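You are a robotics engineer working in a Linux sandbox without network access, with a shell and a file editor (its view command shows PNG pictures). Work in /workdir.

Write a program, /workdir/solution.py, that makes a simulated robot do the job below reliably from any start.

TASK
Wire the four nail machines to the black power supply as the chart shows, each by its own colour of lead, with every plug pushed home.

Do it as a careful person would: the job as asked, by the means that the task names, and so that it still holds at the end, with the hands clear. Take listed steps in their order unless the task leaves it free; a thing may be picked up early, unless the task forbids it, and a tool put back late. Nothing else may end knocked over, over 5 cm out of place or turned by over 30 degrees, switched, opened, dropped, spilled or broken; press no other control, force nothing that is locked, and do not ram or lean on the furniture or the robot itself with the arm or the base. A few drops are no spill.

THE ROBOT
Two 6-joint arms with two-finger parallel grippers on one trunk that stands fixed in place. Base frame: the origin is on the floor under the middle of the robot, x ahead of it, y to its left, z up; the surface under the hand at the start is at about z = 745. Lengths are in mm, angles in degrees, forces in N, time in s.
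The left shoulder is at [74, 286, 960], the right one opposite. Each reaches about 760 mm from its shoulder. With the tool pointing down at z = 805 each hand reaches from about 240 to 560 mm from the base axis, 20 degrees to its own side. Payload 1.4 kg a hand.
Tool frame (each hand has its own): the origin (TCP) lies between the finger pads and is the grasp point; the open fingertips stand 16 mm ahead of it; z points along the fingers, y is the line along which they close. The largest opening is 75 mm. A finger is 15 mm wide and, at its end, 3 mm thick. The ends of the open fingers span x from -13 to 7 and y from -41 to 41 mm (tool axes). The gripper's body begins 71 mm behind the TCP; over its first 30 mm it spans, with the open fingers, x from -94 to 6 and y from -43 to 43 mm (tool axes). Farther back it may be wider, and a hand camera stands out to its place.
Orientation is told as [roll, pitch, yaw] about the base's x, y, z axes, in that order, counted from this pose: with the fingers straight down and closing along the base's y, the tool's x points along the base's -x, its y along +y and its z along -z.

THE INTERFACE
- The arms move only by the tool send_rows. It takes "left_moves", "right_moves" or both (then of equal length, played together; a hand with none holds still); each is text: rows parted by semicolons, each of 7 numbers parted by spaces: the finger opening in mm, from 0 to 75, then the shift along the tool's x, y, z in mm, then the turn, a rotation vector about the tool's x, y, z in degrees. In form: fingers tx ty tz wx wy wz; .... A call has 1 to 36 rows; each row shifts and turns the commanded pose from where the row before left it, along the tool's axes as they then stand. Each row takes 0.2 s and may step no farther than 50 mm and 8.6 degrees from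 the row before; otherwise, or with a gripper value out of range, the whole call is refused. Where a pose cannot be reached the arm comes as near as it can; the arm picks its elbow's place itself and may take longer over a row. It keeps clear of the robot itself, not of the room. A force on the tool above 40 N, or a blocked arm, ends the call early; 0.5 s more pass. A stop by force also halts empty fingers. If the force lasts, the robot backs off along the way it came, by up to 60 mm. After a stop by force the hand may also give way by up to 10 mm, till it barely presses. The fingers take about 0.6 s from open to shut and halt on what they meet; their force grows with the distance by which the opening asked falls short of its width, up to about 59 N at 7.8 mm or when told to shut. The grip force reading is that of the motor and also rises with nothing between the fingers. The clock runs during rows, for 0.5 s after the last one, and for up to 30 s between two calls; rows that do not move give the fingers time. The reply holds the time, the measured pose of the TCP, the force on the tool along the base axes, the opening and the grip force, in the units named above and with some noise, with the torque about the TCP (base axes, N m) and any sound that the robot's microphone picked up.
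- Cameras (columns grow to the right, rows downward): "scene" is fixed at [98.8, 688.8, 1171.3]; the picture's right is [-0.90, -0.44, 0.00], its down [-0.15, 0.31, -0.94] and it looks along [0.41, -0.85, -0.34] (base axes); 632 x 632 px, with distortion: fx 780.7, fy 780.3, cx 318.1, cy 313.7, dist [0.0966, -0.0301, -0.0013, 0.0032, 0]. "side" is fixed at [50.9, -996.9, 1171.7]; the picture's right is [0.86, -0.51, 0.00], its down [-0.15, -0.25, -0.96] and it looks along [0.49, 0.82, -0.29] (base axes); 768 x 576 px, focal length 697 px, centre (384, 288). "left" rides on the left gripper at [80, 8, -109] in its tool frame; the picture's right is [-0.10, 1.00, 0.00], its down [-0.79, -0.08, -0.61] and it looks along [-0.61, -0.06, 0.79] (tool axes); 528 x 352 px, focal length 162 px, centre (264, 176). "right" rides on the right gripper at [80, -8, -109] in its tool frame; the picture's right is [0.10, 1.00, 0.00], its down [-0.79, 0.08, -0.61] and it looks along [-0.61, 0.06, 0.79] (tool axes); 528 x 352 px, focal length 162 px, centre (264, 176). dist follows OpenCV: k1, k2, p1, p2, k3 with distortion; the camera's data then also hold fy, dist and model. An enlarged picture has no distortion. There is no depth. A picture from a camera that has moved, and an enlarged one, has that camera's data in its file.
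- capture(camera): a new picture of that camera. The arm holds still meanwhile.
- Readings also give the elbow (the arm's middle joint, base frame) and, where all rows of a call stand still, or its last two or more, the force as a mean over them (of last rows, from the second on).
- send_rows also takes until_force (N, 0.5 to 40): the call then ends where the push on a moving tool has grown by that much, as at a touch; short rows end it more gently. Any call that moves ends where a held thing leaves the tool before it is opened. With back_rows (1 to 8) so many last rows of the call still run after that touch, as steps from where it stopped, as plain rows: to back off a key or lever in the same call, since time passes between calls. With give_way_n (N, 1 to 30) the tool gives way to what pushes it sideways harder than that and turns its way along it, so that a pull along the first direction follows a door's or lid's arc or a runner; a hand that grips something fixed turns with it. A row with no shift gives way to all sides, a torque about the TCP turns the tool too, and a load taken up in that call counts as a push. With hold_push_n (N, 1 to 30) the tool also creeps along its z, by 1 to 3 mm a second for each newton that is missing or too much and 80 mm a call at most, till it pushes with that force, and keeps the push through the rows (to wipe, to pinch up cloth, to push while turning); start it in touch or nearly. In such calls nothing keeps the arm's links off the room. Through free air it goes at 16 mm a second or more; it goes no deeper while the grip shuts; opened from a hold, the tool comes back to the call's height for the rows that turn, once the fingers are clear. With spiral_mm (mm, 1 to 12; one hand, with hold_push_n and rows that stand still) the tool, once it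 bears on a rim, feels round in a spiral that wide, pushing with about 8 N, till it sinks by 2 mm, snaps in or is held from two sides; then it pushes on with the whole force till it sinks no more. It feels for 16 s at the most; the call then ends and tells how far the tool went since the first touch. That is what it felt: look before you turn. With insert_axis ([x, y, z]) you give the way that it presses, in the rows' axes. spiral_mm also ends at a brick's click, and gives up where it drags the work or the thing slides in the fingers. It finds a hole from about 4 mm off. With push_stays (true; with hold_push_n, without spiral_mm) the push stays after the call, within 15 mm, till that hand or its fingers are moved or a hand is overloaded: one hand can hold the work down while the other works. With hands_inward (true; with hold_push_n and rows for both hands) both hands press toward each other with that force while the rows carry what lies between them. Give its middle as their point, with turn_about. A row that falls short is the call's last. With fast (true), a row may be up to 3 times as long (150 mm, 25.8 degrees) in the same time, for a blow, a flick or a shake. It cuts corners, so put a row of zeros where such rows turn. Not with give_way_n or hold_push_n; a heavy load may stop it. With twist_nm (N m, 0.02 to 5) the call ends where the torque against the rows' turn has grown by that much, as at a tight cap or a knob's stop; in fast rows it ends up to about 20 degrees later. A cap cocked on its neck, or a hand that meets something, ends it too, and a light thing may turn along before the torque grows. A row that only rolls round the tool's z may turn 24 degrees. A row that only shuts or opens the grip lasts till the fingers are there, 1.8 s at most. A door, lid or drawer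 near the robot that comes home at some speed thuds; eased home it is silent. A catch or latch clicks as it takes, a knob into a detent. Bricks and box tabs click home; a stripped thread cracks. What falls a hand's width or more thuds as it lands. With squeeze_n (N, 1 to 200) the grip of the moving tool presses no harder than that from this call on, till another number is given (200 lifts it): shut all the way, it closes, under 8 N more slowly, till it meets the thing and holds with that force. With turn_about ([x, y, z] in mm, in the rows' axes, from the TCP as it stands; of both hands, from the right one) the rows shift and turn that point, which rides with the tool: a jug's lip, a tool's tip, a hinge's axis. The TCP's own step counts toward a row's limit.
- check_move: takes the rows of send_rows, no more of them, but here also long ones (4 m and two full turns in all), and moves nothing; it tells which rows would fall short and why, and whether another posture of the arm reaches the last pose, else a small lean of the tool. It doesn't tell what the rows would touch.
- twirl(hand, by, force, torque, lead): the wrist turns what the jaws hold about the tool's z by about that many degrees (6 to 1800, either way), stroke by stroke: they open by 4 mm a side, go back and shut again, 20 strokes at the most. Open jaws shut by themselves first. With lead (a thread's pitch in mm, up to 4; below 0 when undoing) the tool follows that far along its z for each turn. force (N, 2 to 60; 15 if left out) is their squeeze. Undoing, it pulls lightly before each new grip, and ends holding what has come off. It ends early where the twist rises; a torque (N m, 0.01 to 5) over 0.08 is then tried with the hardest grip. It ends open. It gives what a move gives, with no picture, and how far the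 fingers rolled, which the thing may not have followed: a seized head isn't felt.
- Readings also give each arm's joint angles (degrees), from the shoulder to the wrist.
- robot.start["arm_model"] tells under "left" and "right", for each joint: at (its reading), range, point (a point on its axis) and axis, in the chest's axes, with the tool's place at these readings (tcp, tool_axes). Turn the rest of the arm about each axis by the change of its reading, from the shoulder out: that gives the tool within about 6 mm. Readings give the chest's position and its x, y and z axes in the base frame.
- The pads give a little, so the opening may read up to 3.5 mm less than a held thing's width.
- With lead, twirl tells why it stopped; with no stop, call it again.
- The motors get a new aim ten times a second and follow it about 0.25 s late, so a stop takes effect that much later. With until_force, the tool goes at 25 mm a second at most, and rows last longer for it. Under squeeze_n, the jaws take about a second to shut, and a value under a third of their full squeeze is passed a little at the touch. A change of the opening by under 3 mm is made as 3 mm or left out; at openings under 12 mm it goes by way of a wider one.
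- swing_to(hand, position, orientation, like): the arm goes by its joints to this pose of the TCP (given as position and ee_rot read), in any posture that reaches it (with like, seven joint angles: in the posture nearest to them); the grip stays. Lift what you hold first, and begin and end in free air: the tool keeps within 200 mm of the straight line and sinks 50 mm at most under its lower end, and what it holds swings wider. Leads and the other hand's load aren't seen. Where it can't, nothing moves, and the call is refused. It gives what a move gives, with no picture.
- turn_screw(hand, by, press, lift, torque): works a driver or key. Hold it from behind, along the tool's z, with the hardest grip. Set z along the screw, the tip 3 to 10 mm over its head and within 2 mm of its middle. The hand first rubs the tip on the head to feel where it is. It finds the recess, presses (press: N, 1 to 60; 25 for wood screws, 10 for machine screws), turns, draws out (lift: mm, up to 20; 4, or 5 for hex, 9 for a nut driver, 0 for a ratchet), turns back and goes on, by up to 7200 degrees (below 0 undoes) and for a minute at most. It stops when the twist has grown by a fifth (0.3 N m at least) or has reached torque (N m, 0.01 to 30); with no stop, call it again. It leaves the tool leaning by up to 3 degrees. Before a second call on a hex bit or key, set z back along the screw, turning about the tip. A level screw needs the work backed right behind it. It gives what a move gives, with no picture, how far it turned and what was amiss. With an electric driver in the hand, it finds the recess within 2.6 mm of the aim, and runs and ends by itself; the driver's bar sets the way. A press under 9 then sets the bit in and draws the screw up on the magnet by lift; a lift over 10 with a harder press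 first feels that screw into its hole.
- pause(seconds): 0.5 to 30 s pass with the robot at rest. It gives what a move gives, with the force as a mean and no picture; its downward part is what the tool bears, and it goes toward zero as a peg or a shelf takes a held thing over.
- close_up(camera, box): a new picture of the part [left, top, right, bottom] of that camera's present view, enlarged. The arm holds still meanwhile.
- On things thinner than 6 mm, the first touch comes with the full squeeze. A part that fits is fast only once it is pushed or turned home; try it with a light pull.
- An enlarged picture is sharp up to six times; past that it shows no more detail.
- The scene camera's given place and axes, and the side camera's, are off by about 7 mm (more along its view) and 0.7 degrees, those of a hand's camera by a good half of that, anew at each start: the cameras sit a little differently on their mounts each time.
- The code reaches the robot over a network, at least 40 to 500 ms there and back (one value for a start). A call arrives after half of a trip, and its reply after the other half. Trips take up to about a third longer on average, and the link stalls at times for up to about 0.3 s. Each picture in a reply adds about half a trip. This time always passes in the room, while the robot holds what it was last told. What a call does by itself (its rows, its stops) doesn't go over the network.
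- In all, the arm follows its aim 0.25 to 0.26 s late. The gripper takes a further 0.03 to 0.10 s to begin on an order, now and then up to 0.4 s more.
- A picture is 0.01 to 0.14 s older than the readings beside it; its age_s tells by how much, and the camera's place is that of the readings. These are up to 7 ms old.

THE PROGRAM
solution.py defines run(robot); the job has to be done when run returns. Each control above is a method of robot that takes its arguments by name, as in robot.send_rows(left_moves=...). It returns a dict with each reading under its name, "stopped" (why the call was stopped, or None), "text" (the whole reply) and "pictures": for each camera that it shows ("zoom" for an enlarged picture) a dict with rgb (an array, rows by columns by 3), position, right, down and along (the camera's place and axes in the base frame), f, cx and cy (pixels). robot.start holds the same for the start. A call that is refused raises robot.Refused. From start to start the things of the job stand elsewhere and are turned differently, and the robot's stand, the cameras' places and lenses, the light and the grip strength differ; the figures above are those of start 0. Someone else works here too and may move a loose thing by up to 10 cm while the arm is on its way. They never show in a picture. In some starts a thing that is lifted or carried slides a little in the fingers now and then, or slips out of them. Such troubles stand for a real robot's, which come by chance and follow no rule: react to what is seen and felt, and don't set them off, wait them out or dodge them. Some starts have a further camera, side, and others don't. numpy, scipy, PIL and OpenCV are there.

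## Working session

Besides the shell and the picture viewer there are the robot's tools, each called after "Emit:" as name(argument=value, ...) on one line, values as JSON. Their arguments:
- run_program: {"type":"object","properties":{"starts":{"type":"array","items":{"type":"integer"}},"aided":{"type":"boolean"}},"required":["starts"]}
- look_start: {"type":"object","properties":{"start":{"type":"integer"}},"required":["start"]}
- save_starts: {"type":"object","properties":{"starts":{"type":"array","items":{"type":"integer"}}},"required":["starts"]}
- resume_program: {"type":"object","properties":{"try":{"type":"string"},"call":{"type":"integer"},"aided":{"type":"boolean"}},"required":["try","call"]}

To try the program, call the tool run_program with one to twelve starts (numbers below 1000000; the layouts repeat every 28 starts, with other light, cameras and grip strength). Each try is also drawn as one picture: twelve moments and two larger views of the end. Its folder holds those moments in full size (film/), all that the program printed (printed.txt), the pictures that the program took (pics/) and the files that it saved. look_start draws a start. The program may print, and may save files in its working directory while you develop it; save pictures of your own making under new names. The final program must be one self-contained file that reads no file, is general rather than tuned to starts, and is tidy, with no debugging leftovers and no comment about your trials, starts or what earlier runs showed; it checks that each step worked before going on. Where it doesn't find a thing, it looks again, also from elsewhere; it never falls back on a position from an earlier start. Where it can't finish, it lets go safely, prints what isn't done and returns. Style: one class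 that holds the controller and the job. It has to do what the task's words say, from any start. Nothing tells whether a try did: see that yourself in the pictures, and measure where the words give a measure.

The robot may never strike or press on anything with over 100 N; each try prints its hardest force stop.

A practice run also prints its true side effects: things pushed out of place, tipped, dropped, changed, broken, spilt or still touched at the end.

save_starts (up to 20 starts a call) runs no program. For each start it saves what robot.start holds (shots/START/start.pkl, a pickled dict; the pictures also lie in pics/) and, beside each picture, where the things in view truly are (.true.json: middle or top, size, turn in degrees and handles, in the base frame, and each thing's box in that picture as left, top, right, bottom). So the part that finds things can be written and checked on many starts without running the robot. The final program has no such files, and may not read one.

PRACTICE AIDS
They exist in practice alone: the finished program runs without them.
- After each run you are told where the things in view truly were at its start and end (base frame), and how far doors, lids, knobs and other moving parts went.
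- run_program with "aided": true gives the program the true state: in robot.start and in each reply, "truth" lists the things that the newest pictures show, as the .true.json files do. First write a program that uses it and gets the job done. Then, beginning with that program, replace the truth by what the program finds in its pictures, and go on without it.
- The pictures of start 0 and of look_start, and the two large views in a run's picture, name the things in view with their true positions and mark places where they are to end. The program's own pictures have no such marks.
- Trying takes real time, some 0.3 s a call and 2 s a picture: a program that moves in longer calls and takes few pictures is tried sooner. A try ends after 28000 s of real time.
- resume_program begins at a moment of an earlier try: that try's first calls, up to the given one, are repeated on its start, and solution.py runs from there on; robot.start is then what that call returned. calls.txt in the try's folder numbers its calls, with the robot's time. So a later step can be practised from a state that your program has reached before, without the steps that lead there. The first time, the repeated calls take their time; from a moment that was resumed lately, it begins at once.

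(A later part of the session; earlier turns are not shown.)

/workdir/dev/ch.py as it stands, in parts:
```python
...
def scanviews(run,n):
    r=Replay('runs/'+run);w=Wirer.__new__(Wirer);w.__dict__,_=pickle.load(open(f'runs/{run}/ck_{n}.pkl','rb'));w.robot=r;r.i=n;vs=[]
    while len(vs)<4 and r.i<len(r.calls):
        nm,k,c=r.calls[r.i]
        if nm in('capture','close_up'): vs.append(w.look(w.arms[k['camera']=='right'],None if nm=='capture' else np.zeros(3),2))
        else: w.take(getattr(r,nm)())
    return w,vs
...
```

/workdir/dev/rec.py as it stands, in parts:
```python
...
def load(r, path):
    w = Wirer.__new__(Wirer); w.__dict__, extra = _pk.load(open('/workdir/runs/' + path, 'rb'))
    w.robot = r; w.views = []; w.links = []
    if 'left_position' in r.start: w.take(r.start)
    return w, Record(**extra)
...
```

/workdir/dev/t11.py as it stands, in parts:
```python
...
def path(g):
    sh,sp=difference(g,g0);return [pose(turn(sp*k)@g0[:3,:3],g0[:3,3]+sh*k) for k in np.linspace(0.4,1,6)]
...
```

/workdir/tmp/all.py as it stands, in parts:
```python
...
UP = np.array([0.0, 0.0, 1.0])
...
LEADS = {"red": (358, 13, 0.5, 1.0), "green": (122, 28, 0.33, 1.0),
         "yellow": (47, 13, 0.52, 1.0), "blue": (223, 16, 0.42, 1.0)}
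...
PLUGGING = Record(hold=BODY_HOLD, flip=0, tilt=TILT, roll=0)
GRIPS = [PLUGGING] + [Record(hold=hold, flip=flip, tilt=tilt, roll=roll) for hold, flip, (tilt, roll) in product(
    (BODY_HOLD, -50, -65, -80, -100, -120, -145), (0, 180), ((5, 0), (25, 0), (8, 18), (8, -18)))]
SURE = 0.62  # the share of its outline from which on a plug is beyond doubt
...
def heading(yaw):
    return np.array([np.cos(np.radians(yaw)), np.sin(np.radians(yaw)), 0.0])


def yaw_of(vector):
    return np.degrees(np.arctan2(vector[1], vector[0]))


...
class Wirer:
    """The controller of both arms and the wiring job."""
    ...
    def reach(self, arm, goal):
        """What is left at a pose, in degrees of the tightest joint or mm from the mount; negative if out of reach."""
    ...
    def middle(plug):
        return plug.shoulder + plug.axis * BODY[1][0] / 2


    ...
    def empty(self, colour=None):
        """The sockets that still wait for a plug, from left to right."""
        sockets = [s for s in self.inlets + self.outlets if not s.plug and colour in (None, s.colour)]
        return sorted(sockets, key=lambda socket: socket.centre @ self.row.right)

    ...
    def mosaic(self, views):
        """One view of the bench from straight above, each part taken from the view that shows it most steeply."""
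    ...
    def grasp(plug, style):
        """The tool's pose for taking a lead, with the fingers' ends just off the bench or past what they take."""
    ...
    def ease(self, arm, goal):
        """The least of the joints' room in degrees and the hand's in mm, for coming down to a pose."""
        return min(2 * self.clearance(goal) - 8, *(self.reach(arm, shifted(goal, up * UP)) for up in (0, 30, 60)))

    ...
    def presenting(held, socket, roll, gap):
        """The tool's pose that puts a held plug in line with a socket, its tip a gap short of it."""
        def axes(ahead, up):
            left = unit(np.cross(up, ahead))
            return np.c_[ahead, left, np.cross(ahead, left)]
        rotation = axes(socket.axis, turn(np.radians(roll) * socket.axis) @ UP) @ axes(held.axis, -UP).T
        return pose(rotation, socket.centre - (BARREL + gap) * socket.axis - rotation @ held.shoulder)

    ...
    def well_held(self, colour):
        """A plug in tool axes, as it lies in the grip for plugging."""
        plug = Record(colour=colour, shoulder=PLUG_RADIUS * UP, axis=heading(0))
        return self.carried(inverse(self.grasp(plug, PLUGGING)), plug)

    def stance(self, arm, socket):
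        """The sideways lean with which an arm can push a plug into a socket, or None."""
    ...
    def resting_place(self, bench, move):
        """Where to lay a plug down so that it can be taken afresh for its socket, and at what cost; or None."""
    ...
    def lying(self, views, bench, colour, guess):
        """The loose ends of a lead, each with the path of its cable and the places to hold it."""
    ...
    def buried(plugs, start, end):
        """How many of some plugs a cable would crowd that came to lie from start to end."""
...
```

```bash
cd /workdir && cat src/10_arm.py src/30_plugs.py | cut -c1-170; ls runs | tail -14
```

```text
class Wirer:
    """The controller of both arms and the wiring job."""

    # What an arm's readings miss: six joint zeros, the camera's shift and turn on its mount,
    # the sag of the shoulder and of two wrist joints per mm of lever, and the first joint's play.
    ERROR_MEAN = np.r_[np.zeros(12), 1.8e-5, 9e-5, 14e-5, 0.002]
    ERROR_SPREAD = np.r_[0.02, 0.012, 0.012, [0.05] * 3, 3, 3, 6, [0.005] * 3, 0.6e-5, 3e-5, 5e-5, 0.0006]

    def __init__(self, robot):
        self.robot = robot
        self.level = pose(np.eye(3), -BENCH_GUESS * UP)
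        self.arms = [self.make_arm("left", 1), self.make_arm("right", -1)]
        self.views, self.links = [], []
        self.inlets, self.outlets = [], []
        self.row, self.heard = None, ""
        self.voltages, self.failures = {}, []
        self.take(robot.start)
        for arm in self.arms:
            arm.aim = arm.read

    # ---- arm model

    def make_arm(self, name, side):
        start = self.robot.start
        model = start["arm_model"][name]
        chest = pose(np.array(start["chest axes"]).T, start["chest position"])
        tool = pose(turn(turn_of(np.array(model["tool_axes"]).T)), model["tcp"])
        angles = np.radians(model["at"])[JOINTS]
        picture = start["pictures"][name]
        return Record(
            name=name, side=side, rest=angles, rest_tool=chest @ tool, angles=angles,
            limits=np.radians(model["range"])[JOINTS],
            points=apply(chest, np.array(model["point"])[JOINTS]),
            axes=unit(np.array(model["axis"])[JOINTS] @ chest[:3, :3].T),
            mount=inverse(self.reading(start, name)) @ self.camera_of(picture),
            f=picture["f"], size=np.array(picture["rgb"].shape[1::-1]), gains=np.ones(3),
            error=self.ERROR_MEAN.copy(), play=0.0, opening=start[name + "_gripper_width"], held=None, lost=False)

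    @staticmethod
    def reading(reply, name):
        rotation = Rotation.from_euler("xyz", reply[name + "_ee_rot"], degrees=True).as_matrix()
        return pose(rotation @ TOOL_DOWN, reply[name + "_position"])

    @staticmethod
    def camera_of(picture):
        axes = np.c_[picture["right"], picture["down"], picture["along"]]
        return pose(turn(turn_of(axes)), picture["position"])

    @staticmethod
    def chain(arm, angles):
        """The tool's pose and each joint's point and axis at these angles (base frame)."""
        rotation, shift = np.eye(3), np.zeros(3)
        points, axes = np.empty((6, 3)), np.empty((6, 3))
        for k in range(6):
            points[k], axes[k] = rotation @ arm.points[k] + shift, rotation @ arm.axes[k]
            rotation = rotation @ turn(arm.axes[k] * (angles[k] - arm.rest[k]))
            shift = points[k] - rotation @ arm.points[k]
        return pose(rotation, shift) @ arm.rest_tool, points, axes

    def solve(self, arm, goal):
        """True joint angles for a pose of the tool, or None where it is too far."""
        goal = inverse(self.level) @ goal
        bearing = yaw_of(apply(goal, np.array([-44.0, 0, -166])) - arm.points[0])
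        sense = np.sign(arm.axes[0, 2])
        angles = np.radians([sense * bearing, 45, 80, 40, 90, sense * wrap(bearing - yaw_of(-goal[:3, 0]))])
        for _ in range(16):
            tool, points, axes = self.chain(arm, angles)
            shift, spin = difference(goal, tool)
            miss = np.r_[shift, 200 * spin]
            if np.abs(miss).max() < 0.2:
                return angles
            slope = np.vstack([np.cross(axes, tool[:3, 3] - points).T, 200 * axes.T])
            step = np.linalg.solve(slope.T @ slope + 25 * np.eye(6), slope.T @ miss)
            angles = angles + step * min(1.0, 0.6 / np.abs(step).max())
        return None

    def reach(self, arm, goal):
        """What is left at a pose, in degrees of the tightest joint or mm from the mount; negative if out of reach."""
        angles = self.solve(arm, goal)
        if angles is None:
            return -90.0
        room = np.minimum(angles - arm.limits[:, 0], arm.limits[:, 1] - angles) - np.abs(arm.error[:6])
        x, y, z = apply(self.chain(arm, angles - arm.error[:6])[0], HAND[:, :3]).T
        gap = hand_gap(x - MOUNT[0], np.abs(y) - MOUNT[1], np.maximum(MOUNT[2] - z, z - MOUNT[3]))
        return min(np.degrees(room).min(), np.degrees(angles[2]) - 28, gap - 19)

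    def correction(self, arm, angles, play, error):
        """The motion from where the motors read the hand to where it truly is (base frame)."""
        tool, points, axes = self.chain(arm, angles)
        lever = np.sum(np.cross(points[5] + 25 * tool[:3, 2] - points, -UP) * axes, axis=1)
        true = angles + error[:6]
        true[[1, 3, 4]] += error[12:15] * lever[[1, 3, 4]]
        true[0] += error[15] * play
        return self.chain(arm, true)[0] @ inverse(tool)

    def tool(self, arm):
        return self.level @ self.correction(arm, arm.angles, arm.play, arm.error) @ arm.read

    def as_read(self, arm, goal):
        """What the motors have to read for the tool to be truly at goal."""
        angles = self.solve(arm, goal)
        angles = arm.angles if angles is None else angles - arm.error[:6]
        return inverse(self.level @ self.correction(arm, angles, arm.play, arm.error)) @ goal

    def bearing(self, arm, read, point, force):
        """The aim that makes the soft joints hold a read pose while the tool pushes with a force at a point."""
        angles = self.solve(arm, self.level @ read)
        angles = arm.angles if angles is None else angles
        tool, points, axes = self.chain(arm, angles)
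        torques = np.cross(axes, apply(inverse(self.level), point) - points) @ (force @ self.level[:3, :3])
        return self.chain(arm, angles + torques / STIFFNESS)[0] @ inverse(tool) @ read

    def take(self, reply):
        """Keep the readings and the sounds of a reply."""
        self.heard += reply.get("heard") or ""
        for arm in self.arms:
            angles = np.radians(reply[arm.name + "_joint angles"])[JOINTS]
            arm.play = np.clip(arm.play - (angles[0] - arm.angles[0]) / self.ERROR_MEAN[15], -1, 1)
            arm.angles, arm.read = angles, self.reading(reply, arm.name)
            arm.width = reply[arm.name + "_gripper_width"]

    def other(self, arm):
        return self.arms[arm is self.arms[0]]

    # ---- motion

    def send(self, arm, aims):
        """Lead the commanded pose through some aims; False if the robot stopped early or fell short."""
        for first in range(0, len(aims), 36):
            rows = []
            for aim in aims[first:first + 36]:
                step = inverse(arm.aim) @ aim
                numbers = [arm.opening, *step[:3, 3], *np.degrees(turn_of(step[:3, :3]))]
                rows.append(" ".join(f"{number:.3f}" for number in numbers))
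                arm.aim = aim
            reply = self.robot.send_rows(**{arm.name + "_moves": "; ".join(rows)})
            self.take(reply)
            if reply["stopped"]:
                self.take(self.robot.pause(seconds=1.5))
            if reply["stopped"] or "out of reach" in reply["text"]:
                self.log("  SHORT", reply["text"].partition("(row")[2][:80])
                arm.aim, arm.lost = arm.read, True
                return False
        return True

    def regain(self, arm):
        """Make the commanded pose known again after the robot has changed it, by giving it outright in free air."""
        self.nudge(arm, max(0, 90 - self.tool(arm)[2, 3]) * UP)
        aim = arm.read
        angles = Rotation.from_matrix(aim[:3, :3] @ TOOL_DOWN).as_euler("xyz", degrees=True)
        with suppress(self.robot.Refused):
            self.take(self.robot.swing_to(hand=arm.name, position=aim[:3, 3].tolist(), orientation=angles.tolist(),
                                          like=np.insert(np.degrees(arm.angles), 2, 0).tolist()))
            arm.aim, arm.lost = aim, False

    def lag(self, arm):
        """How far the command is ahead of the hand."""
        return self.level[:3, :3] @ (arm.aim - arm.read)[:3, 3]

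    def move(self, arm, goals, step=30.0):
        """Go along straight lines through poses; a carried lead that pulls taut turns the hand back."""
        aims = [arm.aim]
        for goal in goals:
            aims += line(aims[-1], self.as_read(arm, goal), min(step, 20) if arm.held else step, 8.0)
        if not arm.held:
            return self.send(arm, aims[1:] + aims[-1:])
        done = 0
        for k in range(1, len(aims)):
            if k + 1 == len(aims) or np.linalg.norm((aims[k] - aims[done])[:3, 3]) > 35:
                if not self.send(arm, aims[done + 1:k + 1]) or arm.width < 1:
                    return False
                if np.linalg.norm(self.lag(arm)) > STRAIN:
                    self.log("  STRAIN", self.lag(arm))
                    self.send(arm, aims[max(0, done - 1):k][::-1])
                    return False
                done = k
        return True

    def nudge(self, arm, shift, spin=np.zeros(3)):
        """Shift and turn the commanded pose from where it is."""
        back = self.level[:3, :3].T
        aim = pose(turn(back @ spin) @ arm.aim[:3, :3], arm.aim[:3, 3] + back @ shift)
        return self.send(arm, line(arm.aim, aim, 5.0))

    def creep(self, arm, goal, way, within, pace=3.0):
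        """Advance along way to goal in small steps, working off what friction leaves to the sides."""
        for _ in range(16):
            shift = (goal - self.tool(arm))[:3, 3]
            ahead = shift @ way
            aside = shift - ahead * way
            off = np.linalg.norm(aside)
            if (ahead < 1 and off < within) or np.linalg.norm(self.lag(arm)) > 0.7 * STRAIN:
                break
            step = np.clip(0.8 * ahead, -pace, pace * np.clip(2.5 - off / within, 0, 1))
            if not self.nudge(arm, step * way + aside * min(0.6, 3 / off)):
                return False
        return True

    def grip(self, arm, opening, rows=1):
        arm.opening = opening
        self.send(arm, [arm.aim] * rows)

    def clearance(self, goal, spare=None):
        """The hand's least distance from the machines, the supply and their plugs, but for that in spare."""
        centres, least = apply(goal, HAND[:, :3]), 99.0
        for socket in self.inlets + self.outlets:
            if np.linalg.norm(socket.centre - goal[:3, 3]) < 330:
                depth = (centres - socket.centre) @ socket.axis
                across = np.abs((centres - socket.centre) @ np.cross(socket.axis, UP))
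                for half, front, back, top in socket.size + PLUGGED_SIZE * bool(socket.plug and socket is not spare):
                    gap = hand_gap(across - half, np.maximum(front - depth, depth - back), centres[:, 2] - top)
                    least = min(least, gap)
        return least

    def swing(self, arm, start, goal):
        """Poses on the straight line from start to goal, turning the way that the wrist can."""
        first, last = self.solve(arm, start), self.solve(arm, goal)
        if first is None or last is None:
            return line(start, goal, 40, 16)
        count = int(max(np.degrees(np.abs(last - first).max()) / 15, np.linalg.norm((goal - start)[:3, 3]) / 55)) + 1
        return [pose((self.level @ self.chain(arm, first + k * (last - first))[0])[:3, :3],
                     (start + k * (goal - start))[:3, 3]) for k in np.arange(1, count + 1) / count]

    def travel(self, arm, goal):
        """Go to a pose by the lowest way that the arm can follow clear of the station."""
        if arm.lost and not arm.held:
            self.regain(arm)
        start, routes = self.tool(arm), []
        for height, retreat in product((75, 110, 150), (0, 50, 100, -50)):
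            back = -retreat * self.row.ahead if self.row else 0
            ends = [shifted(end, max(0, height - end[2, 3]) * UP + back * ((self.clearance(end) < 60) == (retreat > 0)))
                    for end in (start, goal)]
            route = [ends[0], *self.swing(arm, *ends), goal]
            flaw = max(max(0, 15 - self.clearance(stop)) + max(0, 2 - self.reach(arm, stop)) / 4 for stop in route[:-1])
            routes.append((flaw, len(routes), route))
            if flaw == 0:
                break
        route = min(routes)[2]
        return self.move(arm, [b for a, b in zip([start] + route, route) if np.abs(a - b).max() > 0.01 or b is goal])

    def park(self, arm):
        goal = pose(attitude(0, 5), [260, 420 * arm.side, 230])
        if np.linalg.norm((self.tool(arm) - goal)[:3, 3]) > 30:
            self.travel(arm, goal)

    def go(self, arm, goal):
        """Travel with the other arm out of the way."""
        self.park(self.other(arm))
        return self.travel(arm, goal) or (not arm.held and self.travel(arm, goal))

    # ---- plugs

    @staticmethod
    def outline(view, shoulder, axis):
        """Points on a plug's silhouette: their places along the axis, the points, and outward normals."""
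        side = unit(np.cross(axis, view.camera[:3, 3] - shoulder))
        angles = np.linspace(0, 2 * np.pi, 40, endpoint=False)
        circle = np.outer(np.cos(angles), side) + np.outer(np.sin(angles), np.cross(axis, side))
        hulls, kept = [], []
        for part in (BODY, RELIEF):
            points = np.concatenate([shoulder + along * axis + radius * circle for along, radius in part])
            hulls.append(points[cv2.convexHull(project(view, points).astype(np.float32), returnPoints=False)[:, 0]])
        for hull, cover, count in zip(hulls, hulls[::-1], (72, 28)):
            loop = np.vstack([hull, hull[:1]])
            way = np.r_[0, np.cumsum(np.linalg.norm(np.diff(project(view, loop), axis=0), axis=1))]
            points = np.array([np.interp(np.arange(count) * way[-1] / count, way, c) for c in loop.T]).T
            pixels = project(view, points)
            normals = unit((np.roll(pixels, -1, 0) - np.roll(pixels, 1, 0))[:, ::-1] * [1, -1])
            normals *= np.sign(np.sum(normals * (pixels - pixels.mean(0))))
            cover = project(view, cover).astype(np.float32)
            gap = np.array([-cv2.pointPolygonTest(cover, tuple(pixel), True) for pixel in pixels])
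            along = (points - shoulder) @ axis
            keep = (gap > way[-1] / count / 2) & (along > RELIEF[1][0] + 0.5)
            kept.append((along[keep], points[keep], normals[keep]))
        return [np.concatenate(column) for column in zip(*kept)]

    def fit_plug(self, views, colour, shoulder, axis, doubt, slack=0.4, search=(4, 3, 2, 1.5, 1.2, 1.2)):
        """Fit a plug's silhouette to its paint's edges in some views.

        doubt is how far the first guess may be off: along the axis, sideways and upward in mm, then in yaw
        and pitch in degrees. Every view but the first may be out of place by slack.
        """
        maps = [cv2.GaussianBlur(strength(view.rgb, LEADS[colour]), (0, 0), 0.7) for view in views]
        covers = [cabled(view.rgb, colour) for view in views]
        left = unit(np.cross(UP, axis))
        frame = np.array([axis, left, np.cross(axis, left)])
        spread = np.r_[doubt[:3], np.radians(doubt[3:]), [1e-3] * 3, [slack] * (3 * len(views) - 3)]
        state = np.zeros(len(spread))
        for span in search:
            place, way = shoulder + state[:3] @ frame, unit(axis + state[3:5] @ frame[1:])
            normal, pull, scores = np.diag(spread ** -2), -state / spread ** 2, []
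            for k, (view, paint, cover) in enumerate(zip(views, maps, covers)):
                own = slice(5 + 3 * k, 8 + 3 * k)
                along, points, outward = self.outline(view, place + state[own], way)
                pixels = project(view, points)
                gain = np.array([np.sum((project(view, points + d) - pixels) * outward, 1) for d in np.eye(3)]).T
                size = np.linalg.norm(gain, axis=1)
                steps = np.arange(-span - 0.5, span + 0.51, 0.125)
                values = sample(paint, pixels[:, None] + (outward * size[:, None])[:, None] * steps[:, None])
                falls = values[:, :-8] - values[:, 8:]
                best = (falls * (1 - 0.4 * (steps[4:-4] / span) ** 2)).argmax(1)
                off = np.array([summit(fall, index) for fall, index in zip(falls, best)]) * 0.125 - span
                level = max(0.1, np.median(values[:, 0])) * np.minimum(1, size / 3)
                shown = 1 - sample(cover, (pixels - outward * size[:, None])[None])[0]
                clear = shown * np.clip(falls[np.arange(len(best)), best] / level * 4 - 0.6, 0, 1)
                weight = clear / (1 + (off / (0.3 * span)) ** 2) ** 2 / (0.35 ** 2 + (0.5 / size) ** 2)
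                slope = np.zeros((len(off), len(state)))
                slope[:, own] = gain / size[:, None]
                slope[:, :3] = slope[:, own] @ frame.T
                slope[:, 3:5] = slope[:, 1:3] * along[:, None]
                normal += slope.T @ (slope * weight[:, None])
                pull += slope.T @ (off * weight)
                scores.append(np.mean(clear * (np.abs(off) < 0.6 + 0.4 / size)) / max(0.7, shown.mean()))
            state = state + np.linalg.solve(normal, pull)
        return Record(colour=colour, shoulder=shoulder + state[:3] @ frame, axis=unit(axis + state[3:5] @ frame[1:]),
                      scores=np.array(scores), eye=views[0].camera[:3, 3])

    def spot_plugs(self, view, colour, height=PLUG_RADIUS):
        """The plugs of a colour that a view shows, taken to lie level at a height."""
        eye = view.camera[:3, 3]
        span = np.arange(-1.5 * eye[2] - 60, 1.5 * eye[2] + 60)
        points = grid(np.r_[eye[:2], height], heading(0), heading(90), span, span)
        mask = sample(painted(view.rgb, LEADS[colour]).astype(np.float32), project(view, points)) > 0.5
        cover = cabled(view.rgb, colour)
        mask |= (ndimage.binary_closing(mask, np.ones((3, 3)), 5)
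                 & ndimage.binary_dilation(sample(cover, project(view, points)) > 0.3, iterations=2))
        width = cv2.GaussianBlur(cv2.distanceTransform(mask.astype(np.uint8), cv2.DIST_L2, 5), (0, 0), 1.0)
        cores = points[(width > 3.4) & (width == ndimage.maximum_filter(width, 7))]
        paint = np.minimum(1, strength(view.rgb, LEADS[colour]) / 0.18)
        inner = [(a, s) for a in (-3, -10, -18, -25) for s in (-4, 0, 4)] + [(a, 0) for a in (-31, -35, -39, -43)]
        outer = [(a, s) for a in (-3, -14, -25) for s in (-8.5, 8.5)] + [(a, s) for a in (-40, -44) for s in (-5, 5)]
        guesses = []
        for core in cores:
            axes = np.array([heading(yaw) for yaw in range(0, 360, 12)])[:, None, None]
            ray = unit(core - eye)
            lead = 2.5 + PLUG_RADIUS * np.abs(axes @ ray) / np.sqrt(1 - (axes @ ray) ** 2)
            sides = unit(np.cross(axes, ray))
            shoulders = core + axes * np.arange(2, 25, 3)[:, None, None]

            def held(image, spots, ahead=0):
                along, across = np.array(spots, float).T[..., None]
                pixels = project(view, shoulders + axes * (along + ahead) + sides * across)
                return sample(image, pixels.reshape(-1, len(spots), 2)).mean(1).reshape(pixels.shape[:2])

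            score = (held(np.maximum(paint, 0.6 * cover), inner) - 0.5 * held(paint, outer)
                     - 0.5 * held(paint, [(0, -3), (0, 0), (0, 3)], lead[..., None]))
            i, j = np.unravel_index(score.argmax(), score.shape)
            guesses.append((score[i, j], shoulders[i, j, 0], axes[i, 0, 0]))
        plugs = []
        for score, shoulder, axis in sorted(guesses, key=lambda guess: -guess[0])[:12]:
            if score > 0.5 and all(np.linalg.norm(shoulder - 14 * axis - self.middle(plug)) > 11 for plug in plugs):
                plugs.append(self.fit_plug([view], colour, shoulder, axis, (6, 6, 2, 12, 3)))
        return [plug for plug in plugs if plug.scores[0] > 0.45
                and in_sight(view, project(view, plug.shoulder + np.outer([0, -34], plug.axis))).all()]

    def place_plug(self, views, plug):
        """A plug's true height and pitch, from where views from its sides show what was taken to lie flat."""
        rays = plug.shoulder - np.outer([0, 28], plug.axis) - plug.eye
        heights = np.array([(a, b) for a, b in product(range(3, 40, 2), range(5, 58, 3)) if -12 < b - a < 24])
        shifts = np.array(list(product((-4, 0, 4), (-2, 0, 2)))) @ [plug.axis, np.cross(UP, plug.axis)]
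        ends = plug.eye + rays * ((heights - plug.eye[2]) / rays[:, 2])[..., None] + shifts[:, None, None]
        nose, tail = np.moveaxis(ends.reshape(-1, 2, 1, 3), 1, 0)
        middles, axes = (nose + tail) / 2, unit(nose - tail)
        along, across = np.array(list(product((-13, -7, 0, 7, 13), (-5, 0, 5))) + [(-18, 0), (-23, 0)]).T[..., None]
        scores = -middles[:, 0, 2] / 400
        for view in views:
            points = middles + along * axes + across * unit(np.cross(axes, middles - view.camera[:3, 3]))
            paint = strength(sample(view.rgb, project(view, points)), LEADS[plug.colour])
            scores = scores + np.minimum(1, paint / 0.25).mean(1)
        middle, axis = middles[scores.argmax(), 0], axes[scores.argmax(), 0]
        return self.fit_plug(views, plug.colour, middle + 14 * axis, axis, (4, 4, 4, 10, 10), 0.3)

    @staticmethod
    def middle(plug):
        return plug.shoulder + plug.axis * BODY[1][0] / 2

021_start23
021_start24
022_start0
022_start1
022_start13
022_start18
022_start19
022_start2
022_start22
022_start24
022_start25
022_start26
022_start27
022_start3
```

```bash
cd /workdir && cat dev/ch.py dev/top.py dev/sm.py dev/lg.sh dev/t21.py dev/cache.py | cut -c1-200
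```

```text
# ch.py run:ck,...  re-run choose on recorded scans and draw it
from replay import *
def scanviews(run,n):
    r=Replay('runs/'+run);w=Wirer.__new__(Wirer);w.__dict__,_=pickle.load(open(f'runs/{run}/ck_{n}.pkl','rb'));w.robot=r;r.i=n;vs=[]
    while len(vs)<4 and r.i<len(r.calls):
        nm,k,c=r.calls[r.i]
        if nm in('capture','close_up'): vs.append(w.look(w.arms[k['camera']=='right'],None if nm=='capture' else np.zeros(3),2))
        else: w.take(getattr(r,nm)())
    return w,vs
if __name__=='__main__':
  I,L=[],[]
  Wirer.log=lambda s,*a:None
  for a in sys.argv[1:]:
    run,sel=a.split(':')
    for n in sel.split(','):
        w,vs=scanviews(run,int(n));t=time.time();m=w.choose(vs,True);t=time.time()-t;b=w.mosaic(vs);im=b.rgb.copy()
        P=lambda p:tuple(project(b,p).round().astype(int).tolist())
        for i in w.inlets:
            for mv in {id(mv.hold):mv for mv in w.moves(vs,b,i,True)}.values():
                    h,k=mv.hold,mv.style.hold
                    if not mv.plug.scores[0]: cv2.drawMarker(im,P(mv.plug.shoulder),(255,128,0))
                    cv2.circle(im,P(h.shoulder+k*h.axis),4,(0,0,0) if h.covered else (255,0,255) if h.crowding>.2 else (255,255,255),1)
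        if m:
            print(run,n,round(t),m.plug.colour,m.socket.name,m.arm.name,list(vars(m.style).values()),round(m.cost,1))
            cv2.circle(im,P(m.hold.shoulder+m.style.hold*m.hold.axis),12,(0,255,255),2)
            if m.rest: cv2.arrowedLine(im,P(m.rest.shoulder-38*m.rest.axis),P(m.rest.shoulder),(0,255,255),2,tipLength=.3)
        I.append(im[:360,160:960,::-1].copy());L.append(f'{run} {n}')
  mont(I,2,'tmp/m.png',800,L)
# top.py cols run[:ck list]: top-down mosaic of the scan after each checkpoint
from ch import *
import re
I,L=[],[]
for a in sys.argv[2:]:
    a=a.split(':');run=a[0];cks=sorted(int(re.findall(r'ck_(\d+)',f)[0]) for f in glob.glob(f'runs/{run}/ck_[0-9]*.pkl'))
    sel=[int(x) for x in a[1].split(',')] if a[1:] else cks
    for n in sel:
        n=cks[n] if n<0 else max([c for c in cks if c<=n] or cks[:1])
        w,vs=scanviews(run,n)
        if vs: I.append(w.mosaic(vs).rgb[:370,130:990,::-1].copy());L.append(f'{run} {n}')
c=int(sys.argv[1]);mont(I,c,'tmp/m.png',min(700,1500//c),L)
# one line per run: the moves and their outcomes
import sys,re
for run in sys.argv[1:]:
    run=run.split('/')[-1];out=[]
    for l in open(f'/workdir/runs/{run}/log.txt'):
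        p=l.split()
        if len(p)<2: continue
        if p[1]=='MOVE':
            s=re.search(r'\] (\w+) ?(\w*) (left|right)',l);g=[int(float(x)) for x in re.findall(r"': (-?[\d.]+)",l)]
            rel='None' not in l
            out.append(f" {p[0]}:{p[2][0].upper()}{s[2] if s[1]=='outlet' else s[1][0]}{s[3][0]}"+(f"~{-g[0] if g[0]<-20 else ''}{'f' if g[1] else ''}{'r' if g[3] else ''}" if rel else ''))
        elif p[1]=='width' and not (9.5<float(p[2])<12.5 if g[0]>-20 else 1<float(p[2])<5.5): out.append(f'(w{p[2]})')
        elif p[1]=='lifted' and p[2][0].isdigit() and float(p[2])>45: out.append('(cover)')
        elif p[1]=='press': out.append('+' if p[3]=='True' else '(nosnap)')
        elif p[1]=='pick:': out.append('(gone)')
        elif p[1].isupper() and p[0]!='CK': out.append(f'({p[1]})')
        elif p[0]=='STOP': out.append('(STOP)')
        elif p[0]=='Traceback': out.append('(CRASH)')
    print(run[4:],re.sub(r'(\(\w+\))\1+',r'\1*',''.join(out)))
#!/bin/bash
# usage: lg.sh run pattern
grep -E "$2" runs/$1/log.txt | sed "s/array//g; s/np.float64//g; s/'hold': //; s/'flip': //; s/'tilt': //; s/'roll': //; s/  */ /g; s/\[ /[/g; s/\. / /g; s/\.\]/]/g; s/((\[/[/g" | cut -c1-${3:-170}
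# choose on cached scans: t21.py run:ck,ck
from replay import *
Wirer.log=lambda s,*a:None
I,L=[],[]
for a in sys.argv[1:]:
    run,sel=a.split(':');C=pickle.load(open(f'tmp/sc_{run}.pkl','rb'))
    for k in sel.split(','):
        n,d,vs,found,T=C[int(k)];w=Wirer.__new__(Wirer);w.__dict__=d;w.failures=[];t=time.time();m=w.choose(vs,False)
        print(run,k,n,round(time.time()-t),m.plug.colour,m.socket.name,m.arm.name,list(vars(m.style).values()),round(m.cost,1),m.rest and (m.rest.shoulder.round(),round(m.rest.cost,1)))
# cache.py part RUN...: scans, flat plug fits and truth of every checkpoint
from ch import *
import re
Wirer.log=lambda s,*a:None
for run in sys.argv[2:][int(sys.argv[1])::2]:
    out=[]
    for n in sorted(int(re.findall(r'ck_(\d+)',f)[0]) for f in glob.glob(f'runs/{run}/ck_[0-9]*.pkl')):
        w,vs=scanviews(run,n)
        if len(vs)<2: continue
        T={}
        for nm,k,c in w.robot.calls[n:w.robot.i]:
            if nm=='close_up' or nm=='capture':
                for t in c.get('truth',[]):
                    if t['name'].endswith('plug'): T[t['name'],tuple(np.round(np.array(t['centre'])/4))]=t
        found=[(i,p) for c in LEADS for i,v in enumerate(vs) for p in w.spot_plugs(v,c)]
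        d=dict(w.__dict__);d.pop('robot');out.append((n,d,vs,found,list(T.values())))
    pickle.dump(out,open(f'tmp/sc_{run}.pkl','wb'));print(run,len(out),flush=True)
```

```bash
cd /workdir && python3 dev/sm.py 022_start25 022_start1 | cut -c1-900; dev/lg.sh 022_start25 "." 200 | awk '$1>=236 && $1<=285' | head -50; echo; dev/lg.sh 022_start1 "seen|MOVE" 200 | tail -22
```

```text
start25  90:R4r+ 141:Bbr+ 192:B1r+ 247:Gdl~100 290:Y2l+ 343:Ywr+ 400:Rnr~ 439:Rnl+
start1  83:Bbl+ 136:R4l~ 171:R4l+ 216:Ywl+ 272:Y2l+ 319:G3l+ 369:Rnl+ 431:B1l+
236 press 11 True [1.7 3.8 6.3 11.6] [3.71 -1.61 -0.45] 18.0
247 seen red 349.0 -29.0 116 0.97 13:0.0 50:0.0c 65:1.0c 80:1.0c 100:0.0 120:0.0 145:0.0
247 seen green 370.0 143.0 -87 0.93 13:0.8 50:0.8 65:1.0 80:0.2 100:0.0 120:0.0 145:0.0
247 seen green 326.0 140.0 -85 0.95 13:0.0 50:0.0 65:0.0 80:0.0 100:0.0 120:0.0 145:0.8
247 seen yellow 425.0 62.0 -67 0.92 13:0.0 50:0.0 65:0.0 80:0.0 100:1.0c 120:1.0c 145:1.0c
247 seen yellow 467.0 78.0 -67 0.87 13:0.0 50:0.0 65:0.0 80:0.0 100:0.0 120:0.0 145:0.0
247 MOVE green [370 143 4] dust fan left {-100, 0, 5, 0} 5.2 [441., 2., 6]), -14)
251 placed cable [1.34 -2.1 4.54] 0.92
253 pick cable 0.0 0.86
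261 width 2.2 [-0.1 0.52 -1.64] [0.65 0.24 -3 ]
268 lifted 16.0

216 MOVE yellow [303 452 5] wax warmer left {-13.0, 0, 35.0, 0} 11.7 None
272 seen red 372.0 392.0 101 0.97 13:0.0 50:0.0 65:0.0 80:0.0 100:1.0 120:1.0c 145:1.0c
272 seen green 245.0 433.0 -50 0.97 13:0.0 50:0.0 65:0.0 80:0.0 100:0.0 120:0.0 145:0.0
272 seen green 216.0 405.0 -48 0.94 13:0.0 50:0.0 65:0.0 80:0.0 100:0.0 120:0.0 145:0.0
272 seen yellow 353.0 519.0 71 0.9 13:0.0 50:0.0 65:0.0 80:0.0 100:0.0 120:0.0 145:0.0
272 seen blue 376.0 299.0 110 0.75 13:1.0 50:1.0c 65:1.0c 80:1.0 100:0.8 120:0.0 145:0.0
272 MOVE yellow [353 519 5] outlet 2 left {-13.0, 0, 35.0, 0} 2.9 None
319 seen red 372.0 393.0 101 0.97 13:0.0 50:0.0 65:0.0 80:0.0 100:1.0 120:1.0c 145:1.0c
319 seen green 245.0 434.0 -50 0.97 13:0.0 50:0.0 65:0.0 80:0.0 100:0.0 120:0.0 145:0.0
319 seen green 216.0 405.0 -47 0.94 13:0.0 50:0.0 65:0.0 80:0.0 100:0.0 120:0.0 145:0.0
319 seen blue 377.0 296.0 110 0.88 13:1.0 50:1.0c 65:1.0c 80:1.0c 100:0.5 120:0.0 145:0.0
319 MOVE green [245 434 3] outlet 3 left {-13.0, 0, 35.0, 0} 9.4 None
369 seen red 374.0 395.0 100 0.94 13:0.0 50:0.0 65:0.0 80:0.0 100:1.0 120:1.0 145:1.0c
369 seen green 222.0 398.0 -25 0.87 13:0.0 50:0.0
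369 seen blue 376.0 298.0 110 0.77 13:1.0 50:1.0c 65:1.0c 80:1.0c 100:0.6 120:0.0 145:0.0
369 MOVE red [374 395 5] nail drill left {-13.0, 0, 35.0, 0} 9.5 None
431 seen green 221.0 399.0 -25 0.92 13:0.0 50:0.0
431 seen blue 373.0 318.0 71 0.93 13:0.0 50:0.0c 65:0.0c 80:1.0c 100:0.0 120:0.0 145:0.0
431 MOVE blue [373 318 4] outlet 1 left {-13.0, 0, 35.0, 0} 2.3 None
480 seen green 221.0 398.0 -25 0.92 13:0.0 50:0.0
484 seen green 221.0 398.0 -25 0.92 13:0.0 50:0.0
492 seen green 221.0 398.0 -25 0.92 13:0.0 50:0.0
```

```bash
cd /workdir && export OMP_NUM_THREADS=1 OPENBLAS_NUM_THREADS=1 && python3 dev/top.py 2 022_start25:238,281 022_start1:-3,-2 2>&1 | tail -3
```

```text
(no output)
```

View /workdir/tmp/m.png

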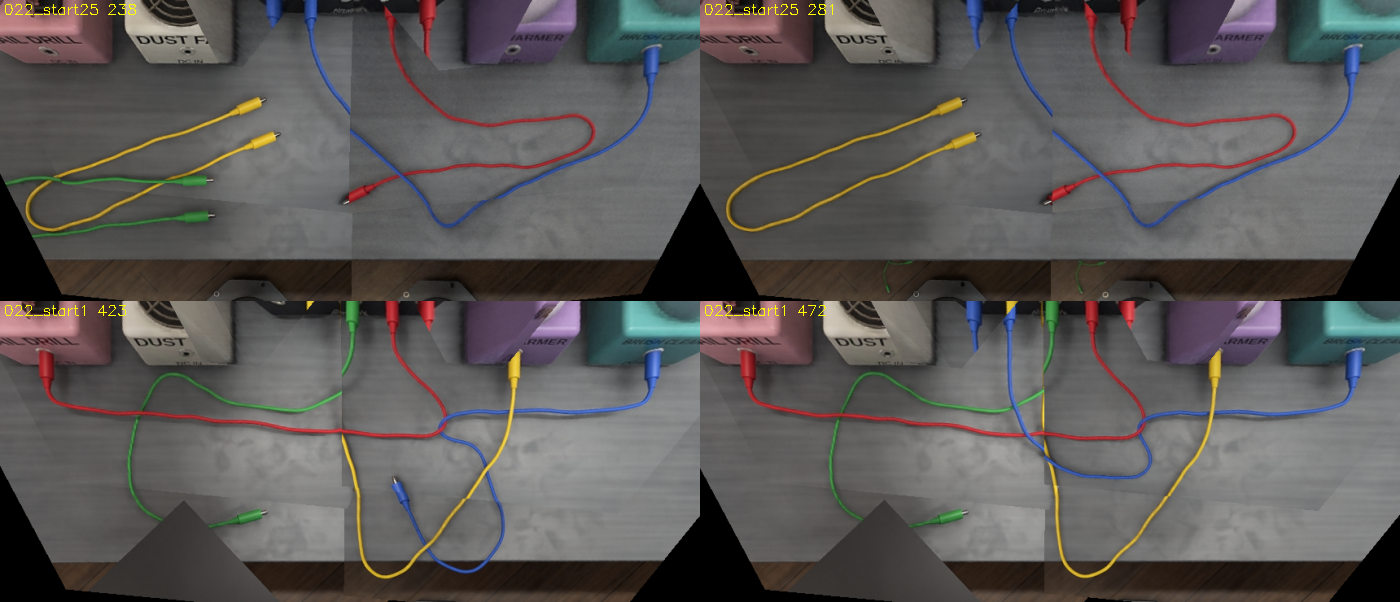

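```bash
cd /workdir && export OMP_NUM_THREADS=1 OPENBLAS_NUM_THREADS=1 && cat > dev/opts.py <<'E'
# opts.py run ck [n]: the cheapest moves of a recorded scan
from ch import *
Wirer.log=lambda s,*a:None
run,n=sys.argv[1],int(sys.argv[2]);N=int(sys.argv[3]) if sys.argv[3:] else 14
w,vs=scanviews(run,n);bench=w.mosaic(vs)
plugs=[p for c in LEADS if w.empty(c) for p in w.lying(vs,bench,c,False)]
sure=[p for p in plugs if p.scores[0]>SURE]
moves=[m for p in plugs for m in w.moves(p,[o for o in sure if o is not p])]
k=0
for m in sorted(moves,key=lambda m:m.cost):
    e=w.ease(m.arm,w.grasp(m.hold,m.style))
    if e<1 and not (m.direct and e>-30): continue
    r=None if m.direct else w.resting_place(bench,m)
    print(m.plug.colour,m.plug.shoulder[:2].round(),round(yaw_of(m.plug.axis)),m.socket.name,m.arm.name,list(vars(m.style).values()),'cost',round(m.cost,1),'ease',round(e,1),'D' if m.direct else r and (r.shoulder[:2].round(),round(yaw_of(r.axis)),round(r.cost,1)))
    k+=1
    if k>=N: break
E
python3 dev/opts.py 022_start25 238 2>&1 | cut -c1-150; echo; python3 dev/opts.py 022_start1 472 10 2>&1 | cut -c1-150; ls runs/022_start1/ck*
```

```text
green [370. 143.] -87 dust fan left [-100, 0, 5, 0] cost 4.0 ease 40.5 (array([441.,   2.]), -14, np.float64(2.2))
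green [370. 143.] -87 dust fan left [-100, 0, 25, 0] cost 4.0 ease 28.9 (array([441.,   2.]), -14, np.float64(2.2))
green [370. 143.] -87 dust fan left [-120, 0, 5, 0] cost 4.4 ease 42.4 (array([436., 291.]), -89, np.float64(2.6))
green [370. 143.] -87 dust fan left [-120, 0, 25, 0] cost 4.4 ease 31.0 (array([436., 291.]), -89, np.float64(2.6))
green [370. 143.] -87 dust fan left [-100, 0, 8, 18] cost 4.6 ease 32.3 (array([441.,   2.]), -14, np.float64(2.2))
green [370. 143.] -87 dust fan left [-100, 0, 8, -18] cost 4.6 ease 21.8 (array([441.,   2.]), -14, np.float64(2.2))
green [370. 143.] -87 dust fan left [-145, 0, 5, 0] cost 4.8 ease 41.7 (array([440.,  23.]), 16, np.float64(3.3))
green [370. 143.] -87 dust fan left [-145, 0, 25, 0] cost 4.8 ease 30.0 (array([450., 265.]), -89, np.float64(3.5))
green [370. 143.] -87 dust fan left [-120, 0, 8, 18] cost 5.0 ease 31.8 (array([436., 291.]), -89, np.float64(2.6))
green [370. 143.] -87 dust fan left [-120, 0, 8, -18] cost 5.0 ease 22.5 (array([441.,   6.]), 1, np.float64(2.7))
green [370. 143.] -87 dust fan left [-100, 180, 5, 0] cost 5.0 ease 24.8 (array([440.,  23.]), 16, np.float64(2.2))
green [370. 143.] -87 dust fan left [-100, 180, 25, 0] cost 5.0 ease 11.9 (array([454., 253.]), -74, np.float64(2.4))
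green [370. 143.] -87 dust fan left [-80, 0, 5, 0] cost 5.1 ease 43.7 (array([463., 292.]), 1, np.float64(1.9))
green [370. 143.] -87 dust fan left [-80, 0, 25, 0] cost 5.1 ease 32.6 (array([463., 292.]), 1, np.float64(1.9))

green [221. 398.] -25 dust fan left [-13.0, 0, 8, -18] cost 4.8 ease 25.9 None
runs/022_start1/ck_128.pkl
runs/022_start1/ck_163.pkl
runs/022_start1/ck_208.pkl
runs/022_start1/ck_264.pkl
runs/022_start1/ck_311.pkl
runs/022_start1/ck_361.pkl
runs/022_start1/ck_423.pkl
runs/022_start1/ck_472.pkl
runs/022_start1/ck_493.pkl
runs/022_start1/ck_75.pkl
```

```bash
cd /workdir && export OMP_NUM_THREADS=1 OPENBLAS_NUM_THREADS=1 && cat > dev/t22.py <<'E'
from ch import *
Wirer.log=lambda s,*a:None
w,vs=scanviews('022_start1',472);bench=w.mosaic(vs)
p=w.lying(vs,bench,'green',False)[0];row=w.row;arm=w.arms[0]
print(row.middle,row.ahead,[w.stance(a,w.inlets[3]) for a in w.arms])
st=[g for g in GRIPS if (g.hold,g.flip,g.tilt,g.roll)==(-13,0,8,-18)][0]
for yaw in (-60,-30,0,30):
    print('yaw',yaw)
    ax=heading(yaw_of(row.ahead)+yaw)
    for ah in range(-30,-200,-26):
        s=''
        for r in range(-390,391,26):
            laid=Record(shoulder=row.middle+6*UP+r*row.right+ah*row.ahead+14*ax,axis=ax)
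            a=w.ease(arm,w.grasp(laid,st))>3;b=w.ease(arm,w.grasp(laid,PLUGGING))>7
            s+='#' if a and b else 'l' if a else 't' if b else '.'
        print(ah,s)
E
python3 dev/t22.py 2>&1 | cut -c1-150; python3 - <<'E' 2>&1 | cut -c1-150 | head -30
import sys;sys.path.insert(0,'/workdir/dev')
from ch import *
Wirer.log=lambda s,*a:None
w,vs=scanviews('022_start25',238);bench=w.mosaic(vs)
plugs=[p for c in LEADS if w.empty(c) for p in w.lying(vs,bench,c,False)]
sure=[p for p in plugs if p.scores[0]>SURE]
moves=[m for p in plugs for m in w.moves(p,[o for o in sure if o is not p])]
for m in sorted(moves,key=lambda m:m.cost):
    if m.direct: print(m.plug.colour,m.plug.shoulder[:2].round(),m.socket.name,m.arm.name,round(m.cost,1),round(w.ease(m.arm,w.grasp(m.hold,m.style)),1),m.plug.twisting is m.socket, w.buried(m.others,m.socket.centre-110*m.socket.axis,m.plug.path[-1]))
E
```

```text
[423.76 461.26   0.  ] [ 0.66  0.75 -0.  ] [None, None]
yaw -60
-30 ...........tt#tt#ttt...........
-56 tt..ttttttt########tttt..ttt...
-82 .tt#ttttt##########ttttt#tttttt
-108 ll##########ll############ttttt
-134 lll######llllll############tttt
-160 llll###lllll.lll###########tttt
-186 lllll#ll.ll...lll###########ttt
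yaw -30
-30 .....t.....tttttttttt.....t....
-56 tt.ttttttt..#######tttt.ttttt..
-82 ttttt#ttt..ll########ttttt#ttt.
-108 ########lll.ll##############tt.
-134 #######lll...ll#############ttt
-160 ######lll.....ll#############tt
-186 #####lll.......ll#############t
yaw 0
-30 ...........tt#######.....t.....
-56 t..ttt....ttt########t..ttt....
-82 ###t#llll..#############t###l..
-108 ####llll....################l..
-134 ###llll......################l.
-160 ##llll........###############l.
-186 #llll..........##############ll
yaw 30
-30 ....t.....tttt######l..........
-56 #.ttt.lttttt##########.tt..l...
-82 ####lll.t################llll..
-108 ##lll....t################llll.
-134 #lll......t###############llll.
-160 lll........t##############lllll
-186 ll..........t#############lllll
green [370. 143.] dust fan left 6.4 47.5 False 0.0
green [370. 143.] dust fan right 6.4 -90.0 False 0.0
yellow [467.  78.] outlet 2 left 7.0 37.3 False 0.7292229834570585
yellow [467.  78.] outlet 2 right 7.0 -90.0 False 0.7292229834570585
green [326. 140.] dust fan left 11.0 35.9 True 0.5955717289638572
green [326. 140.] dust fan right 11.0 -90.0 True 0.5955717289638572
red [349. -29.] nail drill left 11.4 -90.0 False 1.3628742360249742
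yellow [425.  62.] outlet 2 left 15.5 57.9 True 1.0987599447578473
yellow [425.  62.] outlet 2 right 15.5 -90.0 True 1.0987599447578473
green [326. 140.] outlet 3 left 17.5 35.9 False 2.0
green [326. 140.] outlet 3 right 17.5 -90.0 False 2.0
yellow [425.  62.] wax warmer right 19.4 -90.0 False 2.233897328805488
yellow [467.  78.] wax warmer right 21.4 -90.0 True 1.5434646225982829
green [370. 143.] outlet 3 left 25.8 47.5 True 1.5054675183804096
green [370. 143.] outlet 3 right 25.8 -90.0 True 1.5054675183804096
```

```bash
cd /workdir && export OMP_NUM_THREADS=1 OPENBLAS_NUM_THREADS=1 && cat > dev/t23.py <<'E'
# stance margins of all recorded runs
from ch import *
import re
Wirer.log=lambda s,*a:None
seen={}
for run in sorted(glob.glob('runs/0*_start*')):
    cks=sorted(int(re.findall(r'ck_(\d+)',f)[0]) for f in glob.glob(f'{run}/ck_[0-9]*.pkl'))
    if not cks or run<'runs/016': continue
    w=Wirer.__new__(Wirer);w.__dict__,_=pickle.load(open(f'{run}/ck_{cks[0]}.pkl','rb'))
    out=[]
    for s in w.inlets+w.outlets:
        held=w.well_held(s.colour)
        r={(a.name[0],roll):[round(w.reach(a,w.presenting(held,s,roll,g)),1) for g in (20,-9)] for a in w.arms for roll in (0,-8,-16,8,16)}
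        best=max(r,key=lambda k:min(r[k]))
        if min(r[best])<14: out.append(f'{s.name} {best} {np.array(r[best])} all {[float(min(v)) for k,v in r.items() if k[0]==best[0]]}')
    print(run[5:],w.row.middle[:2].round(),round(yaw_of(w.row.ahead)),*out)
E
python3 dev/t23.py 2>&1 | cut -c1-220
```

```text
016_start1 [424. 460.] 49 dust fan ('l', -16) [ 1.  26.7] all [-5.9, -3.2, 1.0, -6.7, -7.0]
016_start10 [511.  41.] 1
016_start11 [482. -63.] 1
016_start12 [486. -58.] 2
016_start4 [509. -10.] 4
016_start5 [475.  16.] 2
016_start6 [ 476. -120.] 3
016_start7 [515. -19.] 2
016_start8 [447. -33.] 0
016_start9 [516. -19.] 2
017_start1 [424. 461.] 49 dust fan ('l', -16) [ 0.7 26.4] all [-6.3, -3.5, 0.7, -7.1, -7.5]
017_start10 [511.  42.] 1
017_start11 [482. -62.] 1
017_start12 [487. -59.] 2
017_start4 [510. -10.] 4
017_start5 [475.  16.] 2
017_start6 [ 476. -120.] 3
017_start7 [515. -18.] 2
017_start8 [447. -33.] 0
017_start9 [516. -20.] 2
Traceback (most recent call last):
  File "/workdir/dev/t23.py", line 9, in <module>
    w=Wirer.__new__(Wirer);w.__dict__,_=pickle.load(open(f'{run}/ck_{cks[0]}.pkl','rb'))
                                        ~~~~~~~~~~~^^^^^^^^^^^^^^^^^^^^^^^^^^^^^^^^^^^^^
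EOFError: Ran out of input
```

```bash
cd /workdir && export OMP_NUM_THREADS=1 OPENBLAS_NUM_THREADS=1 && grep -n -A9 "def stance" tmp/src_017/40_plan.py | cut -c1-150; grep -n "MOUNT\|gap - " tmp/src_017/*.py | cut -c1-170; python3 dev/sm.py 017_start1 | cut -c1-400;  sed -i "s/    w=Wirer.__new__(Wirer);w.__dict__,_=pickle.load(open(f'{run}\/ck_{cks\[0\]}.pkl','rb'))/    if run<'runs\/021': continue\n&/" dev/t23.py; python3 dev/t23.py 2>&1 | cut -c1-200
```

```text
81:    def stance(self, arm, socket):
82-        """The sideways lean with which an arm can push a plug into a socket, or None."""
83-        plug = Record(colour=None, shoulder=PLUG_RADIUS * UP, axis=heading(0))
84-        held = self.carried(inverse(self.grasp(plug, PLUGGING)), plug)
85-        for roll in (0, -8 * arm.side, -16 * arm.side, 8 * arm.side, 16 * arm.side):
86-            far, home = (self.presenting(held, socket, roll, gap) for gap in (20, -BARREL))
87-            if min(self.reach(arm, far), self.reach(arm, home)) > 5:
88-                return roll
89-        return None
90-
tmp/src_017/00_head.py:18:MOUNT = (146, 416, 833, 893)  # the slab that carries the arms: its front, half its width, bottom and top
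tmp/src_017/10_arm.py:84:        gap = hand_gap(x - MOUNT[0], np.abs(y) - MOUNT[1], np.maximum(MOUNT[2] - z, z - MOUNT[3]))
tmp/src_017/10_arm.py:85:        return min(np.degrees(room).min(), np.degrees(angles[2]) - 28, gap - 10)
start1  81:Bbl+ 133:B1l~f 165:B1l+ 213:R4l~ 246:R4l+ 294:Rnl~(w21.6) 318:Rnl(STRAIN)* 357:Rnl(w21.8) 382:Rnl 446:Rnl+ 501:Ywl+ 563:Y2l+ 614:Gdl+ 667:G3l~ 704:G3l+
021_start13 [489. -76.] 0
021_start14 [482. -66.] 1
021_start15 [441.  -9.] 4
021_start16 [ 472. -125.] 2
021_start17 [470. -59.] 2
021_start18 [464.  17.] 3
021_start19 [443.  54.] 2
021_start20 [454.  -6.] 4
021_start21 [ 522. -103.] 1
021_start22 [433. -32.] 0
021_start23 [436. -14.] 3
021_start24 [448. -23.] 1
022_start0 [509. -91.] 2
022_start1 [424. 461.] 49 dust fan ('l', -16) [ 0.8 26.4] all [-6.3, -3.5, 0.8, -7.1, -7.5]
022_start13 [489. -76.] 0
022_start18 [464.  18.] 3
022_start19 [443.  52.] 2
022_start2 [450. -20.] 2
022_start22 [433. -32.] 0
022_start24 [448. -24.] 1
022_start25 [514. -32.] 1
022_start26 [490. -53.] 3
022_start27 [ 527. -152.] 3
022_start3 [456. -22.] 2
```

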